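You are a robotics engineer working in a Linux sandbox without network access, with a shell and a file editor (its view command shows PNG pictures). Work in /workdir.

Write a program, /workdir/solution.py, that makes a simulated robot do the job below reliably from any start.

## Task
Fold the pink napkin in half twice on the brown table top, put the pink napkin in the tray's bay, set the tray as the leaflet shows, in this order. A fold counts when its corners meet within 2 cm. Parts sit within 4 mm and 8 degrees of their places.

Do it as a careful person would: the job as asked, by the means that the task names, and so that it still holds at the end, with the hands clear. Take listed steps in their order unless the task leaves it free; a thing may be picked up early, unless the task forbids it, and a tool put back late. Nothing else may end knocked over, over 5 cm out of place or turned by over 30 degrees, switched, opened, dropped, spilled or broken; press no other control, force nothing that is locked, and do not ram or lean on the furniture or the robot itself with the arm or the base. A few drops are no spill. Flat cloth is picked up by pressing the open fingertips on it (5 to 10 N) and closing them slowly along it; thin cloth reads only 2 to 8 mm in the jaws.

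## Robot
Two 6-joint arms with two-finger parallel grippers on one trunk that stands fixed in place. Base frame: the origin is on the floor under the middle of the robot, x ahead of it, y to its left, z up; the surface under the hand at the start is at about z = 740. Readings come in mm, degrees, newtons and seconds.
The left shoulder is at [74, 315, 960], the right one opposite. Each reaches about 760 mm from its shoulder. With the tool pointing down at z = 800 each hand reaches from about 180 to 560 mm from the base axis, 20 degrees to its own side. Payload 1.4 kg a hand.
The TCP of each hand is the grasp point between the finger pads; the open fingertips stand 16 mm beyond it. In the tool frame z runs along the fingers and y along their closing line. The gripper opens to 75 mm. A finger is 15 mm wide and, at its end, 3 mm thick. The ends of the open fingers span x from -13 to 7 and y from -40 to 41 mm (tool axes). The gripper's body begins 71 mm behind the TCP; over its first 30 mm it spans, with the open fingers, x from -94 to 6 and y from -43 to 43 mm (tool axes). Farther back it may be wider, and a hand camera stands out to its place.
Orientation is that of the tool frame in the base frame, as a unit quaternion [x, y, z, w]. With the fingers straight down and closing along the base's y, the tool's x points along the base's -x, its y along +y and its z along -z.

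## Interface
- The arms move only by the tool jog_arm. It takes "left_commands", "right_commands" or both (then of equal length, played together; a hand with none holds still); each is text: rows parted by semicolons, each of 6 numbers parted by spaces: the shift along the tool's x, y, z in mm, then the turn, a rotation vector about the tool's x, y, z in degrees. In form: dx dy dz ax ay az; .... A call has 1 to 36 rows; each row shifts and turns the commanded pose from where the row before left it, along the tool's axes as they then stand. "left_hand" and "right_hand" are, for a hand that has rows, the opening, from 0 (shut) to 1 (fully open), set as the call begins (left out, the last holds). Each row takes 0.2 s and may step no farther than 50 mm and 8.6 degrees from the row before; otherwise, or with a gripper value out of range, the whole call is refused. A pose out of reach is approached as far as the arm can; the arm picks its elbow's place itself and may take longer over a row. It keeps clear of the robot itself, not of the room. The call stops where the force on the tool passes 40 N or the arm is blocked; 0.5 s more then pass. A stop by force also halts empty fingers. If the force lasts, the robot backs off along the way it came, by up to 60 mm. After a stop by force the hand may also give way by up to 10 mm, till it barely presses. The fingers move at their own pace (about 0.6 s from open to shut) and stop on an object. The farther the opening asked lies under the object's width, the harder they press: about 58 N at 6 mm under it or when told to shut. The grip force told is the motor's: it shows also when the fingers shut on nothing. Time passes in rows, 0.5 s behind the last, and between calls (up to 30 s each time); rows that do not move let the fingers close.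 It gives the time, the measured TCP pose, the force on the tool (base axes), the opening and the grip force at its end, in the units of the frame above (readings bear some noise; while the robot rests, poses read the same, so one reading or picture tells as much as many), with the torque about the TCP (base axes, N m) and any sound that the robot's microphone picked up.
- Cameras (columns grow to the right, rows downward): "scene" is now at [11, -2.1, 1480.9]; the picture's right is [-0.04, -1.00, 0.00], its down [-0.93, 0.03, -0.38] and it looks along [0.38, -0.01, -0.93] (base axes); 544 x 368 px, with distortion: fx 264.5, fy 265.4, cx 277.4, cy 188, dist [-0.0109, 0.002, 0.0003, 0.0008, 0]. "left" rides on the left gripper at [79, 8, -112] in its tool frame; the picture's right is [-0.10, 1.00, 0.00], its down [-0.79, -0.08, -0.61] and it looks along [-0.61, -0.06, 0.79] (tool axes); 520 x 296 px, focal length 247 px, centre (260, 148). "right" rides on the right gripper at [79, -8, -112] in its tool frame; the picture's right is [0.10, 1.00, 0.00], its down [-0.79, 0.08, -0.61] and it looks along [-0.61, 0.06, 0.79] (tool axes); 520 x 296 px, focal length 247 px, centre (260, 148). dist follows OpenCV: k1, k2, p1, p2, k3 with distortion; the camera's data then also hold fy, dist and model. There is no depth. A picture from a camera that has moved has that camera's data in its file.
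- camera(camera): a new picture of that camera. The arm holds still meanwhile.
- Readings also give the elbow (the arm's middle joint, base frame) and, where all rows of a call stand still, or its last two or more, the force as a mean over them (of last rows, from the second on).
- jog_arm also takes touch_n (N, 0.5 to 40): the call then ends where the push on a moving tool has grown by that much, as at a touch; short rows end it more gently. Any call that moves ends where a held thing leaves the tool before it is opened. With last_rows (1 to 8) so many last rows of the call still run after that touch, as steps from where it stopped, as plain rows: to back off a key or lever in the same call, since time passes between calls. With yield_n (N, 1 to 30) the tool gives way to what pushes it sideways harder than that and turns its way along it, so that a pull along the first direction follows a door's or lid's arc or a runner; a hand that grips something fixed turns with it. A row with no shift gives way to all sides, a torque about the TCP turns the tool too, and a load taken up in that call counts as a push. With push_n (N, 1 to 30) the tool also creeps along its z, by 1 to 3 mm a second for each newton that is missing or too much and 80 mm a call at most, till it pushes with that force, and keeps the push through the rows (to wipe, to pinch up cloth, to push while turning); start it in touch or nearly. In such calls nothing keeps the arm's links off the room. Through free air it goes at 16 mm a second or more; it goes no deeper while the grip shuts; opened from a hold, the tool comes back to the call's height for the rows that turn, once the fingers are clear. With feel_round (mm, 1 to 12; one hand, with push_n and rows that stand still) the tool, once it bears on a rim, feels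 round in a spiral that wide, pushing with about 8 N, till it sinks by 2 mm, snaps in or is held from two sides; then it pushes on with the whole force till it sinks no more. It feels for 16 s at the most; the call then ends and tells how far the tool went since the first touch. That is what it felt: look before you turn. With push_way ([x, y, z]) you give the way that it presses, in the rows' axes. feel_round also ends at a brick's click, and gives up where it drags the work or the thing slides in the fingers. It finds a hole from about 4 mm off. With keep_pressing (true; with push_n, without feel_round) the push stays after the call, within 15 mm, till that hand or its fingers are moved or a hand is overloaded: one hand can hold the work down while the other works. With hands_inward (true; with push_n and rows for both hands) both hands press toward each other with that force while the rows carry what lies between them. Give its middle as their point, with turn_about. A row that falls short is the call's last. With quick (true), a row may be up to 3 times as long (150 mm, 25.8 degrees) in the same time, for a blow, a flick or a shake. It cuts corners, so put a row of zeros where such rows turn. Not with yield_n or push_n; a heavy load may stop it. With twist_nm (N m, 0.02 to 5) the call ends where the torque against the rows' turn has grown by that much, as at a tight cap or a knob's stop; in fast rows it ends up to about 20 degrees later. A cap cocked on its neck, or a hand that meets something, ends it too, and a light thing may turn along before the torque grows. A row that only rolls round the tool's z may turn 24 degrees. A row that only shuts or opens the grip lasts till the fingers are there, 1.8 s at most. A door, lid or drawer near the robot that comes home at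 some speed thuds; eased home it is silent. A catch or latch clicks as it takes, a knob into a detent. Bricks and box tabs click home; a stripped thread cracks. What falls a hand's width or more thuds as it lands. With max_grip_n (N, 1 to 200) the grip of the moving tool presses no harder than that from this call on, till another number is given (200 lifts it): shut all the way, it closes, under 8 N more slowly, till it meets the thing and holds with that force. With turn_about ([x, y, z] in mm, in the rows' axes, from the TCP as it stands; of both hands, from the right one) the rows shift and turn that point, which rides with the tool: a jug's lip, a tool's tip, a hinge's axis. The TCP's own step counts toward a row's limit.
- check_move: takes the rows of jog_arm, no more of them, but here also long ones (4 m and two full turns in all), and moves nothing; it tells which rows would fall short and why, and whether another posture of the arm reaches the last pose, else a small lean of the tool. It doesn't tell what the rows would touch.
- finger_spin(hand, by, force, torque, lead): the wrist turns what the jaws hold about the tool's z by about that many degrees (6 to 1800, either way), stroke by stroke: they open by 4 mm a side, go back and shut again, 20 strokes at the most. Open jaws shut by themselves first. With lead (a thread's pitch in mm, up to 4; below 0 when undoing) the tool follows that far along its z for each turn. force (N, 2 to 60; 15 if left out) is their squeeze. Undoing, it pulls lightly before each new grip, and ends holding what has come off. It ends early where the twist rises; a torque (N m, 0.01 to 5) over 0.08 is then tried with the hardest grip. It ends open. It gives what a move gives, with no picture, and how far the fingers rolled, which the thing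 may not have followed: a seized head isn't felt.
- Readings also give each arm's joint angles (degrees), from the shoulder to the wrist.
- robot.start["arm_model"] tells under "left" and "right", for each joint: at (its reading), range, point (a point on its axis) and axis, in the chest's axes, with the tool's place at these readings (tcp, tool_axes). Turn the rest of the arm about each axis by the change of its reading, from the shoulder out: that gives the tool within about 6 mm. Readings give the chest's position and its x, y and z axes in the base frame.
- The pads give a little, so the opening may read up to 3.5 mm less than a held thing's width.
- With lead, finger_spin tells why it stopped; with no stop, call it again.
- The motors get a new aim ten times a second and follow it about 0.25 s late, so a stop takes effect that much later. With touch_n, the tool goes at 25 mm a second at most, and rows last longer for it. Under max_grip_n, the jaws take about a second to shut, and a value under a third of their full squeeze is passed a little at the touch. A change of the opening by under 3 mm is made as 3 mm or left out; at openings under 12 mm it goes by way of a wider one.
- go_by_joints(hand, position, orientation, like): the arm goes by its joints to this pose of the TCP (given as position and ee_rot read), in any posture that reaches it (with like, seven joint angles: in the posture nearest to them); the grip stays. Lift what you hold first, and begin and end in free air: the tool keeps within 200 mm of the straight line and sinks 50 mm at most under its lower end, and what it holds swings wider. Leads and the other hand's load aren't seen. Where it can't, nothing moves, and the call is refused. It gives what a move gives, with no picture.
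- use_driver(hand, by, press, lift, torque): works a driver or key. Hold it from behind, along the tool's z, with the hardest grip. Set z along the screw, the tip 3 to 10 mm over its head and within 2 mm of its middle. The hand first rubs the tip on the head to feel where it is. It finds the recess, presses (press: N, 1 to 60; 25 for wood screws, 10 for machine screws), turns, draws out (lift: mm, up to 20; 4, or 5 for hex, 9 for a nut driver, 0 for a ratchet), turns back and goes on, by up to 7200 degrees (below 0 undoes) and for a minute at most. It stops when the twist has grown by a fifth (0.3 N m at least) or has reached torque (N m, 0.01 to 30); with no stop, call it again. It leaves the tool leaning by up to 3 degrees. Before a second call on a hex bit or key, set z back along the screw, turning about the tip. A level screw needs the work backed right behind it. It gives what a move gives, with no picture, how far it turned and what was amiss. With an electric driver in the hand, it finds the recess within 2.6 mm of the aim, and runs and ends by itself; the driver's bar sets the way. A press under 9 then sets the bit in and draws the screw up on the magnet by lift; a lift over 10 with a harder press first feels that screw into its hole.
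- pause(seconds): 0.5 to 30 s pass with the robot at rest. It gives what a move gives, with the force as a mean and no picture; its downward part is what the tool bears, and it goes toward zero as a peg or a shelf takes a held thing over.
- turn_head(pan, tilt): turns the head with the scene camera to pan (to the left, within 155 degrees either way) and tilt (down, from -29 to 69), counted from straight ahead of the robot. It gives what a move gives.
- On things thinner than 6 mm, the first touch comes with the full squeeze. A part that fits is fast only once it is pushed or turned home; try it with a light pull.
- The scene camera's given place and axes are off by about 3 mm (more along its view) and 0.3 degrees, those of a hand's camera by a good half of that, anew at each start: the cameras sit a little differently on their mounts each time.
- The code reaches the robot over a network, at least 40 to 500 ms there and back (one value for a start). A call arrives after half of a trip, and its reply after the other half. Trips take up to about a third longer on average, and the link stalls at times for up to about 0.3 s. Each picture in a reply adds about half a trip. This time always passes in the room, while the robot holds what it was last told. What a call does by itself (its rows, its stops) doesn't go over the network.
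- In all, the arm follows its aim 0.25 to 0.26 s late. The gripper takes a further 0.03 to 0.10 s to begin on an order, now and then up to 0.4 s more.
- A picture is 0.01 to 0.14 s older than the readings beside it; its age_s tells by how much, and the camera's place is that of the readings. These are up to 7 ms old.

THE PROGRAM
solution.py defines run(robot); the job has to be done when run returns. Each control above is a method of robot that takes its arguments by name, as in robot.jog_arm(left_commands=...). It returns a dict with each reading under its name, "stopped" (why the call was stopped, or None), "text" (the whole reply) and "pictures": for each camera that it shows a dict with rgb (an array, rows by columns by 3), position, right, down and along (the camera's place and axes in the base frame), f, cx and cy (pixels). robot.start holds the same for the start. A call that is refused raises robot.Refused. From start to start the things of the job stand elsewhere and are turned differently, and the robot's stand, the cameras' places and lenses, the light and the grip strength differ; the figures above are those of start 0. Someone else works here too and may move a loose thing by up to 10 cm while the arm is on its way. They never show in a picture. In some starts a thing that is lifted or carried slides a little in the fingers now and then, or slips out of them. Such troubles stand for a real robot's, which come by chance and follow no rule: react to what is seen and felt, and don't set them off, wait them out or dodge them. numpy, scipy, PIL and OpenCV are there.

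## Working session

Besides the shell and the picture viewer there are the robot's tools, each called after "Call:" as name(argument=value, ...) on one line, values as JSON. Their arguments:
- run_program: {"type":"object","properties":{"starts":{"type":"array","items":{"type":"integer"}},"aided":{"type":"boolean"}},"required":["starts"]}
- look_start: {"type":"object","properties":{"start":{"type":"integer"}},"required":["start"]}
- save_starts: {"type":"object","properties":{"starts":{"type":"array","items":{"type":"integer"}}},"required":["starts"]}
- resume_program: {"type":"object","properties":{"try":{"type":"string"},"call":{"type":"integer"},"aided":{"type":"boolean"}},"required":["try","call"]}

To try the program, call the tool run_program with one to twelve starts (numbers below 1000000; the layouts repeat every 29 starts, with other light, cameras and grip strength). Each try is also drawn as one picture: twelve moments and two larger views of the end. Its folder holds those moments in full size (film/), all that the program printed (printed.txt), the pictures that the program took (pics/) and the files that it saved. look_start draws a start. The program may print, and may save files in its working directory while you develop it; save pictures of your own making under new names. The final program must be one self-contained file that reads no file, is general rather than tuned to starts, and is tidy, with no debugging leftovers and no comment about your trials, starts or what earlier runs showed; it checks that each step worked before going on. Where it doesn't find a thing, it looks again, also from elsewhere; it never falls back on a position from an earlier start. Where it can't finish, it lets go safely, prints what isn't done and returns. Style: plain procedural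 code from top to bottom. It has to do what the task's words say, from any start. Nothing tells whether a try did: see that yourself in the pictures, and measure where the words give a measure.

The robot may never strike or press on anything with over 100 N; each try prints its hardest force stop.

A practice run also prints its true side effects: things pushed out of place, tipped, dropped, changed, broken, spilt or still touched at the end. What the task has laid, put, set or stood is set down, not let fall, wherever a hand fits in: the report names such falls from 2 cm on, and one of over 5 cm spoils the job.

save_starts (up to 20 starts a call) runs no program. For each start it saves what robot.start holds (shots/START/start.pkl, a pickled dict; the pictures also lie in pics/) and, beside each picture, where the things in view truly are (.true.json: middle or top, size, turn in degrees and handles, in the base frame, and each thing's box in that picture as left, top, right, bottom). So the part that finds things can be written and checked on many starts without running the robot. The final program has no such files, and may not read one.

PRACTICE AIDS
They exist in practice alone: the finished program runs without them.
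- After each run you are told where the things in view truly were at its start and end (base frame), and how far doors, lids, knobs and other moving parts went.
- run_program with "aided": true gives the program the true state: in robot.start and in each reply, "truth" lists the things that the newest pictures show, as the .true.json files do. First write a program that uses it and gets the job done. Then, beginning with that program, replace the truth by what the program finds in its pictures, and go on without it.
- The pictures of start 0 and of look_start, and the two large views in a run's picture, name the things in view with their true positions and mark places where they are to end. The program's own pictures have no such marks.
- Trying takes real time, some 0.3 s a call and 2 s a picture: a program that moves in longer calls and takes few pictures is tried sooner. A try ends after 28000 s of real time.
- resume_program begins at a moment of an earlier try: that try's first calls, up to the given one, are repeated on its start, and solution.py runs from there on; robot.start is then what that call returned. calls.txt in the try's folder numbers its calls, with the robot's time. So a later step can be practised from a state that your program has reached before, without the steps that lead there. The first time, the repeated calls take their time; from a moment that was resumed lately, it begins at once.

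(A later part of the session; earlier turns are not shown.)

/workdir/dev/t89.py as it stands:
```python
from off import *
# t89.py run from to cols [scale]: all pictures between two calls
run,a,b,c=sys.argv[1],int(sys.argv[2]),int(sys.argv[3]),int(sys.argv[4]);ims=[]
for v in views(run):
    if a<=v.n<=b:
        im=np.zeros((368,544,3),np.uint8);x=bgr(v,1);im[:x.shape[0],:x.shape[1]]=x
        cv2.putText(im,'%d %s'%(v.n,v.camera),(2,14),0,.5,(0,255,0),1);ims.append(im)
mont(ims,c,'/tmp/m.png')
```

Call:
resume_program(try="080_start547", call=195, aided=true)

```text
start 547: the program ran to its end; ended at 474 s after 25 calls; force stops 0; side effects: toast napkin is still touched; picture: runs/083_start547/film.png
truly, at the start (base frame, mm): pink napkin middle [425.0, 4.0, 740.0], its own corners [[260.0, 174.0, 741.0], [258.0, -150.0, 741.0], [581.0, -159.0, 742.0], [584.0, 165.0, 741.0]], 100% lying open; brown table top top [590.0, 0.0, 740.0], turned -90.0 degrees; tray's bay top [365.0, -325.0, 748.0], turned -90.0 degrees; toasting flute middle [325.0, 236.0, 799.0], turned 55.0 degrees; copper bottle sleeve middle [632.0, 247.0, 762.0], turned 130.0 degrees; slim vase middle [494.0, 245.0, 782.0], turned -90.0 degrees; toasting flute middle [310.0, 377.0, 799.0], turned -51.0 degrees; small sparkling wine bottle middle [591.0, 390.0, 832.0], turned 42.0 degrees; silk rose middle [440.0, 136.0, 750.0], turned 144.0 degrees; rose block middle [410.0, 385.0, 761.0], turned -90.0 degrees; oak toast tray middle [400.0, -325.0, 754.0], turned -90.0 degrees
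truly, at the end (base frame, mm): pink napkin middle [437.0, 16.0, 747.0], its own corners [[507.0, 100.0, 742.0], [504.0, 98.0, 743.0], [504.0, 95.0, 744.0], [505.0, 93.0, 741.0]], 25% lying open; brown table top top [590.0, 0.0, 740.0], turned -90.0 degrees; tray's bay top [365.0, -325.0, 748.0], turned -90.0 degrees; copper bottle sleeve middle [632.0, 247.0, 762.0], turned 130.0 degrees; slim vase middle [494.0, 245.0, 782.0], turned -90.0 degrees; toasting flute middle [310.0, 377.0, 799.0], turned -51.0 degrees; small sparkling wine bottle middle [591.0, 390.0, 832.0], turned 42.0 degrees; silk rose middle [420.0, 278.0, 749.0], turned 148.0 degrees; oak toast tray middle [400.0, -325.0, 754.0], turned -90.0 degrees; leaflet middle [740.0, -175.0, 873.0], turned -95.0 degrees; rose block middle [410.0, 385.0, 761.0], turned -90.0 degrees
```

```bash
cd /workdir/runs; cat $(ls -d 083*)/dbg.txt | cut -c1-200; cd ../dev; python3 t89.py 083_start547 0 99 4
```

```text
#196 t434 start c0 [511  99 743] x [ 0 -2 -3 -3] y [ 0  1 -2 -7] z [ 0  1  5 -2] MAX 8.6 top 28.0 [49.8, 20.1]
#197 t435 c196 L378,-26,753 R236,-484,1002 c0 [511  99 742] x [ 0 -2 -4 -3] y [ 0 -1 -4 -7] z [ 0  1  4 -1] MAX 7.7 top 26.0 [11.7, 20.1]
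#198 t437 c197 L377,-26,753 R236,-484,1002 c0 [511  99 742] x [ 0 -2 -3 -3] y [ 0 -2 -4 -7] z [ 0  1  4 -1] MAX 7.7 top 30.0 [1.8, 20.1]
#199 t442 c198 L386,-11,793 R236,-484,1002 c0 [512  91 742] x [ 0 -3 -4 -4] y [ 0 -2 -4 -7] z [ 0  1  3 -1] MAX 8.1 top 65.0 [1.8, 20.1]
#202 t446 c199 L386,-11,793 R419,-58,796 c0 [512  91 742] x [ 0 -3 -4 -4] y [ 0 -2 -4 -7] z [ 0  1  3 -1] MAX 8.1 top 65.0 [1.8, 50.1]
#203 t447 c200 L386,-11,793 R414,-58,795 c0 [512  91 742] x [ 0 -3 -4 -4] y [ 0 -2 -4 -7] z [ 0  1  3 -1] MAX 8.1 top 65.0 [1.8, 50.1]
#204 t448 c201 L386,-11,793 R415,-58,796 c0 [512  91 742] x [ 0 -3 -4 -4] y [ 0 -2 -4 -7] z [ 0  1  3 -1] MAX 8.1 top 65.0 [1.8, 50.1]
#205 t452 c202 L385,-10,792 R416,-5,766 c0 [512  91 742] x [ 0 -2 -4 -4] y [ 0 -1 -4 -7] z [ 0  1  3 -1] MAX 8.1 top 64.0 [1.8, 50.1]
#206 t454 c203 L385,-10,792 R417,-5,760 c0 [512  91 742] x [ 0 -3 -4 -4] y [ 0 -1 -3 -7] z [ 0  1  3 -1] MAX 8.1 top 64.0 [1.8, 49.8]
#207 t455 c204 L385,-10,792 R417,-5,762 c0 [512  91 742] x [ 0 -3 -4 -4] y [ 0 -1 -3 -7] z [ 0  1  3 -1] MAX 8.1 top 64.0 [1.8, 50.1]
#210 t460 c205 L379,-24,765 R433,-5,761 c0 [508 100 742] x [ 0 -3 -4 -3] y [ 0 -2 -4 -7] z [ 0  1  2 -1] MAX 7.7 top 39.0 [1.8, 50.1]
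#213 t462 c206 L379,-24,765 R436,-18,746 c0 [508 100 742] x [ 0 -3 -3 -3] y [ 0 -2 -5 -7] z [ 0  1  2 -1] MAX 7.7 top 40.0 [1.8, 12.0]
#216 t469 c207 L379,-25,765 R436,-18,746 c0 [507 101 742] x [ 0 -3 -3 -2] y [ 0 -3 -6 -8] z [ 0  1  2 -1] MAX 8.3 top 40.0 [1.8, 3.0]
#219 t471 c208 L379,-25,765 R436,-18,746 c0 [507 100 742] x [ 0 -3 -3 -2] y [ 0 -2 -5 -7] z [ 0  1  2 -1] MAX 7.3 top 39.0 [15.9, 3.0]
#220 t474 c209 L350,-26,811 R435,-18,746 c0 [507 100 742] x [ 0 -3 -3 -2] y [ 0 -2 -5 -7] z [ 0  1  2 -1] MAX 7.3 top 38.0 [15.9, 3.0]
```

View /tmp/m.png

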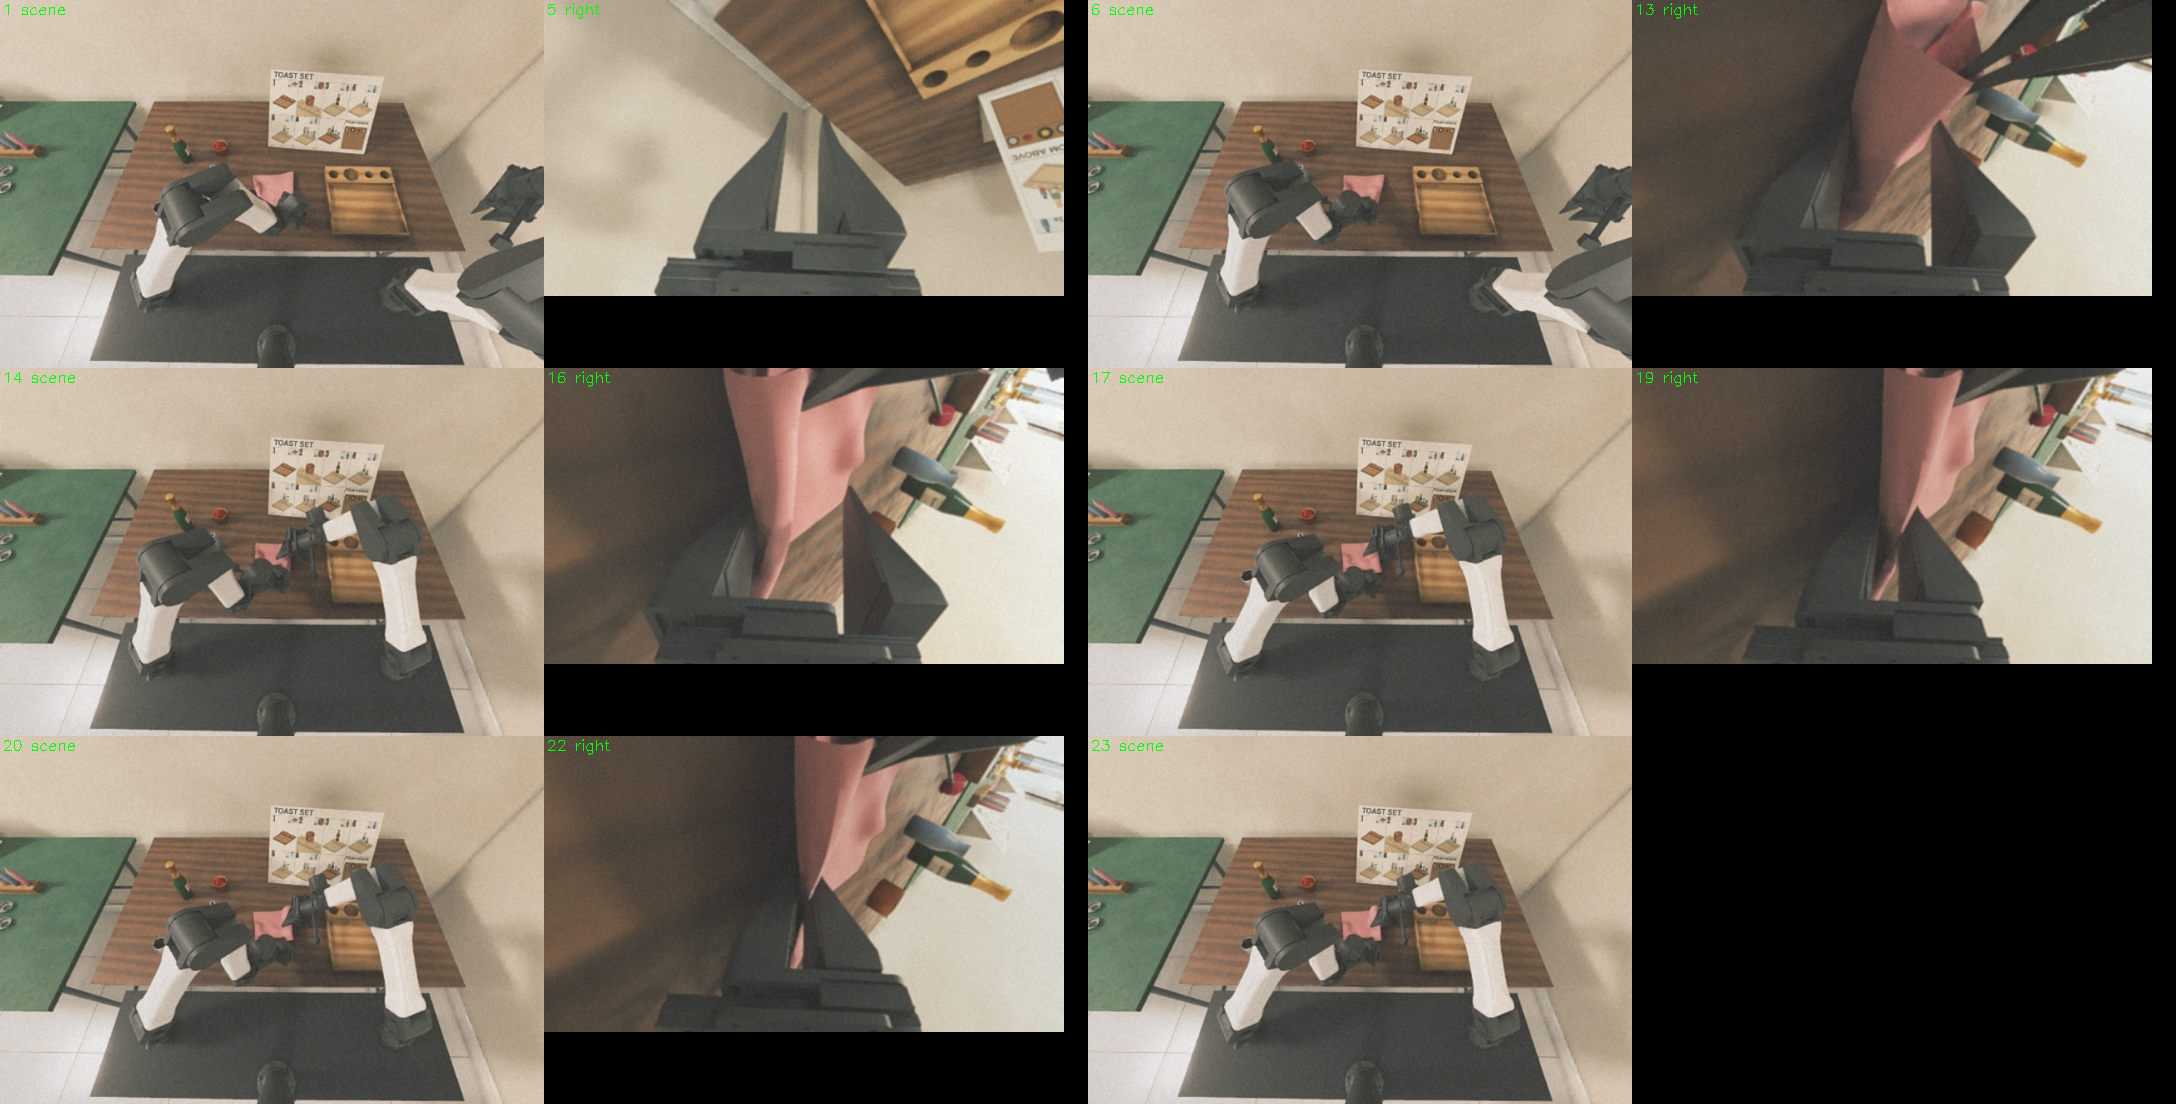

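```bash
cd /workdir/dev; ls; wc -l src/*; cat build.sh exp.sh
```

```text
a.py
b.py
boxcal.py
build.sh
cal.pkl
cal.py
cal2.py
data.py
devwrap.py
e1.py
e2.py
e3.py
e4.py
e5.py
e6.py
e7.py
ef.py
exp.sh
flips.pkl
g_left.png
g_right.png
head.py
ins.sh
kin.py
kin0.py
lg.py
lib.py
m.png
mkck.py
mont.py
none.py
off.py
old_40_napkin.py
ortho.py
params.py
partsdev.py
pick.py
see.sh
src
src_065
src_066
src_068
src_069
src_070
src_074
src_075
src_076b
src_078
src_079
src_080
st.py
t.py
t10.py
t100.py
t101.py
t102.py
t103.py
t11.py
t12.py
t13.py
t14.py
t2.py
t20.py
t21.py
t22.py
t23.py
t24.py
t25.py
t26.py
t27.py
t28.py
t29.py
t3.py
t4.py
t40.py
t41.py
t42.py
t43.py
t44.py
t45.py
t46.py
t47.py
t48.py
t49.py
t5.py
t50.py
t51.py
t52.py
t53.py
t54.py
t54b.py
t55.py
t56.py
t57.py
t58.py
t59.py
t6.py
t60.py
t61.py
t62.py
t63.py
t64.py
t65.py
t66.py
t67.py
t68.py
t69.py
t7.py
t70.py
t71.py
t72.py
t73.py
t74.py
t75.py
t76.py
t77.py
t78.py
t79.py
t8.py
t80.py
t81.py
t82.py
t83.py
t84.py
t85.py
t86.py
t87.py
t88.py
t89.py
t9.py
t90.py
t91.py
t92.py
t93.py
t94.py
t95.py
t96.py
t97.py
t98.py
t99.py
t_cal.py
t_cal2.py
t_gap.py
t_k.py
t_k2.py
tab.py
v1.py
v2.py
x1.py
x10.py
x10h.py
x11.py
x12.py
x13.py
x14.py
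x15.py
x16.py
x16h.py
x17.py
x18.py
x19.py
x2.py
x20.py
x21.py
x21h.py
x22h.py
x23h.py
x24.py
x25.py
x26.py
x27.py
x3.py
x30.py
x31.py
x32.py
x33.py
x4.py
x40.py
x41.py
x42.py
x43.py
x44.py
x5.py
x6.py
x7.py
x8.py
x9.py
   307 src/10_core.py
   211 src/20_plan.py
   195 src/30_vision.py
   123 src/34_find.py
   110 src/36_things.py
   213 src/38_survey.py
   452 src/40_napkin.py
   512 src/50_parts.py
   135 src/60_main.py
  2258 total
#!/bin/bash
# build.sh            -> final
# [CK="glob of checkpoints"] build.sh dev [exp]  -> with the logging wrapper (and an experiment)
cd /workdir/dev
cat src/*.py > lib.py
if [ "$1" = dev ]; then shift
  { cat lib.py; echo "CK=["; if [ -n "$CK" ]; then (cd ../runs; for f in $CK; do echo "'$(base64 -w0 $f)',"; done); fi; echo "]"; cat devwrap.py "$@"; } > ../solution.py
else grep -v '# DEV$' lib.py > ../solution.py; fi
python3 -m py_compile ../solution.py
#!/bin/bash
# exp.sh "ck glob" script "python lines"
cd /workdir/dev; echo "$3" > params.py; CK="$1" ./build.sh dev $2 params.py
```

```bash
cd /workdir/dev; cat src/10_core.py
```

```text
"""Fold the napkin twice, lay it in the tray's bay, then set the tray as the leaflet shows.

Lengths are in mm and angles in degrees. A pose is a 4 x 4 matrix in the base frame.
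"""
from itertools import product
from types import SimpleNamespace as Record

import cv2
import numpy as np
from numpy.linalg import inv, norm
from scipy.ndimage import gaussian_filter1d, map_coordinates, maximum_filter1d
from scipy.optimize import least_squares
from scipy.spatial.transform import Rotation

TABLE = 740.0
SIDE = {'left': 1, 'right': -1}
OTHER = {'left': 'right', 'right': 'left'}
X, Y, Z = 0, 1, 2
UP = np.array([0.0, 0.0, 1.0])
JAWS = 75.0
FINGERTIP = np.array([0.0, 0.0, 16.0])
CAMERA = np.array([79.0, 0.0, -112.0])
JOINT_STIFFNESS = np.array([1.4, 1.4, 1.4, 0.19, 0.19, 0.19])  # N m a degree
JOINT_RANGE = np.array([[-148, 173], [-88, 118], [22, 175], [-88, 88], [2, 178], [-118, 118]])

ARM = {}
WORLD = Record(things=[], wood={}, mind_napkin=False, surveyed=False, turns_due=1)


class Mishap(Exception):
    """A step has gone wrong."""


class Crowded(Mishap):
    """A step cannot be planned for lack of room."""


# ---------------------------------------------------------------- poses

def shift(by):
    by = np.asarray(by, float)
    pose = np.zeros(by.shape[:-1] + (4, 4)) + np.eye(4)
    pose[..., :3, 3] = by
    return pose


def turn(axis, angle):
    angle = np.radians(angle)
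    i, j = (axis + 1) % 3, (axis + 2) % 3
    pose = np.zeros(np.shape(angle) + (4, 4)) + np.eye(4)
    pose[..., i, i] = pose[..., j, j] = np.cos(angle)
    pose[..., j, i] = np.sin(angle)
    pose[..., i, j] = -np.sin(angle)
    return pose


def step_pose(step):
    """The pose of a shift and a rotation vector."""
    pose = shift(step[..., :3])
    pose[..., :3, :3] = Rotation.from_rotvec(np.radians(step[..., 3:])).as_matrix()
    return pose


def pose_step(pose):
    return np.r_[pose[:3, 3], np.degrees(Rotation.from_matrix(pose[:3, :3]).as_rotvec())]


def tool_pose(point, yaw, pitch, roll=0.0):
    """Fingers down, then swung forward by pitch toward the heading yaw."""
    return shift(point) @ turn(Z, yaw) @ turn(Y, 180 - np.asarray(pitch)) @ turn(Z, roll)


def place_of(pose):
    return pose[..., :3, 3]


def carried(pose, points):
    return points @ np.swapaxes(pose[..., :3, :3], -1, -2) + pose[..., None, :3, 3]


def raised(pose, height):
    return shift(height * UP) @ pose


def heading(vector):
    return np.degrees(np.arctan2(vector[..., 1], vector[..., 0]))


def level(angle):
    angle = np.radians(angle)
    return np.stack([np.cos(angle), np.sin(angle), 0 * angle], -1)


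def unit(vector):
    return vector / (norm(vector, axis=-1, keepdims=True) + 1e-9)


def line(start, end, pace=28.0, count=None):
    """Poses from start (left out) to end, pace mm or a fifth as many degrees apart."""
    step = pose_step(inv(start) @ end)
    count = count or int(max(norm(step[:3]), 5 * norm(step[3:])) / pace) + 1
    return start @ step_pose(np.outer(np.arange(1, count + 1) / count, step))


def lines(poses, pace=28.0):
    return np.concatenate([line(a, b, pace) for a, b in zip(poses, poses[1:])])


# ---------------------------------------------------------------- kinematics

def root(hand):
    return np.array([60.0, 300.0 * SIDE[hand], 960.0])


def chain(hand, joints):
    """Poses of elbow, wrist, knuckle and tool."""
    side, q = SIDE[hand], np.moveaxis(joints, -1, 0)
    shoulder = shift(root(hand)) @ turn(Z, -side * q[0]) @ shift([20, 0, 0])
    elbow = shoulder @ turn(Y, q[1]) @ shift([0, 0, 264])
    wrist = elbow @ turn(Y, q[2] - 90) @ shift([245, 0, 60])
    knuckle = wrist @ turn(Y, q[3]) @ shift([74, 0, 0])
    flange = knuckle @ turn(Z, side * (q[4] - 90)) @ turn(X, -side * q[5])
    return elbow, wrist, knuckle, flange @ shift([166.3, 0, -44]) @ turn(Y, 90)


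def joints_for(hand, pose):
    """Joint angles of a tool pose; out of reach, the elbow's angle leaves its range."""
    side = SIDE[hand]
    knuckle = place_of(pose @ shift([-44, 0, -166.3])) - root(hand)
    yaw = heading(knuckle)
    flange = turn(Z, -yaw) @ pose @ turn(Y, -90)
    swing = np.degrees(np.arcsin(np.clip(flange[..., 1, 0], -1, 1)))
    dip = np.arctan2(-flange[..., 2, 0], flange[..., 0, 0])
    roll = np.degrees(np.arctan2(-flange[..., 1, 2], flange[..., 1, 1]))
    out = norm(knuckle[..., :2], axis=-1) - 20 - 74 * np.cos(dip)
    up = knuckle[..., 2] + 74 * np.sin(dip)
    upper, fore, span = 264.0, np.hypot(245, 60), np.hypot(out, up)
    lift = np.arccos(np.clip((upper ** 2 + span ** 2 - fore ** 2) / (2 * upper * span), -1, 1))
    bend = np.arccos(np.clip((span ** 2 - upper ** 2 - fore ** 2) / (2 * upper * fore), -1, 1))
    shoulder = np.degrees(np.arctan2(out, up) - lift)
    elbow = np.degrees(bend + np.arctan2(60, 245))
    wrist = np.degrees(dip) - shoulder - elbow + 90
    return np.stack([-side * yaw, shoulder, elbow, wrist, 90 + side * swing, -side * roll], -1)


def motor_angles(hand, pose):
    """What the motors read when the tool truly has this pose."""
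    errors = ARM[hand].errors
    return joints_for(hand, shift(-errors[6:9]) @ pose) - errors[:6]


def true_pose(hand, joints, errors):
    return shift(errors[6:9]) @ chain(hand, joints + errors[:6])[-1]


def leeway(hand, pose):
    """The least angle that a joint has left to its limit."""
    joints = motor_angles(hand, pose)
    return np.minimum(joints - JOINT_RANGE[:, 0], JOINT_RANGE[:, 1] - joints).min(-1)


def bearing(hand, point):
    return heading(np.asarray(point) - root(hand))


def tool(hand):
    return true_pose(hand, ARM[hand].joints, ARM[hand].errors)


# ---------------------------------------------------------------- motion

def start_arms(reply):
    """errors: joint offsets, shift of the arm's root and shift of its camera on the mount.

    goal is the pose last wanted, and aim the pose commanded for it. The joints trail that by sag,
    and by play against their way. push is the force that the hand is to exert.
    """
    for hand in SIDE:
        ARM[hand] = Record(errors=np.zeros(12), sag=np.zeros(6), way=np.zeros(6), push=np.zeros(3),
                           load=None, play=np.array([0.25, 0.7, 0.5, 0.45, 0.45, 0.3]))
    take_readings(reply)
    for hand, arm in ARM.items():
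        arm.aim = arm.goal = chain(hand, arm.joints)[-1]


def take_readings(reply):
    for hand, arm in ARM.items():
        pose = shift(reply[hand + '_position'])
        pose[:3, :3] = Rotation.from_quat(reply[hand + '_ee_rot']).as_matrix()
        arm.joints = joints_for(hand, pose)
        arm.width = reply[hand + '_gripper_width']
        arm.squeeze = reply[hand + '_grasp_force']
        arm.force = np.array(reply[hand + '_ft_force'])  # DEV
        arm.torque = np.array(reply[hand + '_ft_torque'])
    return reply


def jog(rows, **options):
    for hand, steps in rows.items():
        options[hand + '_commands'] = ';'.join(' '.join('%.3f' % v for v in row) for row in steps)
    return take_readings(WORLD.robot.jog_arm(**options))


def lead_for(hand, joints, force):
    """How far the soft joints must be led for the load's foot or the fingertips to push with this force."""
    end = ARM[hand].load.pose if ARM[hand].load else shift(FINGERTIP)
    places = place_of(chain(hand, joints + 0.01 * np.eye(7, 6))[-1] @ end)
    return (places[:6] - places[6]) @ force / np.radians(10) / JOINT_STIFFNESS


def row_to(hand, aim):
    """The row that takes the commanded pose to this aim, as far as one row may."""
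    arm = ARM[hand]
    step = pose_step(inv(arm.aim) @ aim)
    step = (step / max(1, norm(step[:3]) / 49, norm(step[3:]) / 8.4)).round(3)
    arm.aim = arm.aim @ step_pose(step)
    return step


def rows_for(hand, poses, onward):
    """Rows that take the tool through these poses, leading each joint by what it trails.

    The way of each joint counts from where it is or, going onward, from its last goal.
    """
    arm, rows = ARM[hand], []
    before = motor_angles(hand, arm.goal) if onward else arm.joints
    arm.goal = poses[-1]
    for joints in motor_angles(hand, poses):
        arm.way = np.where(abs(joints - before) > 0.03, np.sign(joints - before), arm.way)
        lead = arm.sag + arm.play * arm.way + lead_for(hand, joints, arm.push)
        rows.append(row_to(hand, chain(hand, joints + lead)[-1]))
        before = joints
    return rows


def follow(paths, free=True, onward=False, **options):
    """Play a path for each hand. In free air, learn how far the joints trail.

    A single step may be too small to free a loaded joint, which the robot tells as a block.
    """
    count = max(len(path) for path in paths.values()) + 1
    paths = {hand: np.array(path)[np.minimum(np.arange(count), len(path) - 1)]
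             for hand, path in paths.items()}
    for part in np.array_split(np.arange(count), (count + 35) // 36):
        reply = jog({hand: rows_for(hand, path[part], onward) for hand, path in paths.items()}, **options)
        short = 'out of reach' in reply['text']
        for hand in paths:
            arm = ARM[hand]
            if reply['stopped']:
                arm.aim = chain(hand, arm.joints)[-1]
            elif short:
                dbg('SHORT', [l for l in reply['text'].split('\n') if 'out of reach' in l])  # DEV
                renew_aim(hand)
        for arm in ARM.values():
            if arm.load and (not holds_load(arm) or 'left the tool' in (reply['stopped'] or '')):
                raise Mishap('the %s has slipped out' % arm.load.kind)
        if reply['stopped'] and free and (count > 2 or 'blocked' not in reply['stopped']):
            raise Mishap(reply['stopped'])
        if reply['stopped'] or short:
            return False
    for hand, path in paths.items():
        arm = ARM[hand]
        miss = motor_angles(hand, path[-1]) - arm.joints
        miss *= free / max(1, abs(miss).max() / 2)
        arm.sag = np.clip(arm.sag + 0.8 * miss, -5, 5)
        arm.play = np.clip(arm.play + 0.2 * np.clip(miss, -0.5, 0.5) * arm.way, 0.1, 1.3)
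    return True


def holds_load(arm):
    return arm.width > max(1.5, 0.4 * arm.load.width)


def settle(goals, within=1.0):
    """Correct the hands until they read their goals."""
    for _ in range(4):
        misses = {hand: pose_step(inv(goal) @ tool(hand)) for hand, goal in goals.items()}
        off = {hand: [goals[hand]] for hand, miss in misses.items()
               if max(norm(miss[:3]), 2.5 * norm(miss[3:])) > within}
        if not off or not follow(off):
            return


def glide(hand, goal, pace=28.0, within=None, **options):
    """Go straight to a pose."""
    done = follow({hand: line(tool(hand), goal, pace)}, **options)
    if done and within:
        settle({hand: goal}, within)
    return done


def open_to(hand, width, rows=3, **options):
    jog({hand: np.zeros((rows, 6))}, **{hand + '_hand': float(np.clip(width / JAWS, 0, 1))}, **options)


def renew_aim(hand):
    """Calls that press or stop change the commanded pose; set it anew, in free air."""
    arm = ARM[hand]
    aim = chain(hand, arm.joints)[-1]
    try:
        take_readings(WORLD.robot.go_by_joints(
            hand=hand, position=place_of(aim).tolist(), like=np.insert(arm.joints, 2, 0).tolist(),
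            orientation=Rotation.from_matrix(aim[:3, :3]).as_quat().tolist()))
    except WORLD.robot.Refused:
        return
    arm.aim, arm.sag = aim, np.zeros(6)
```

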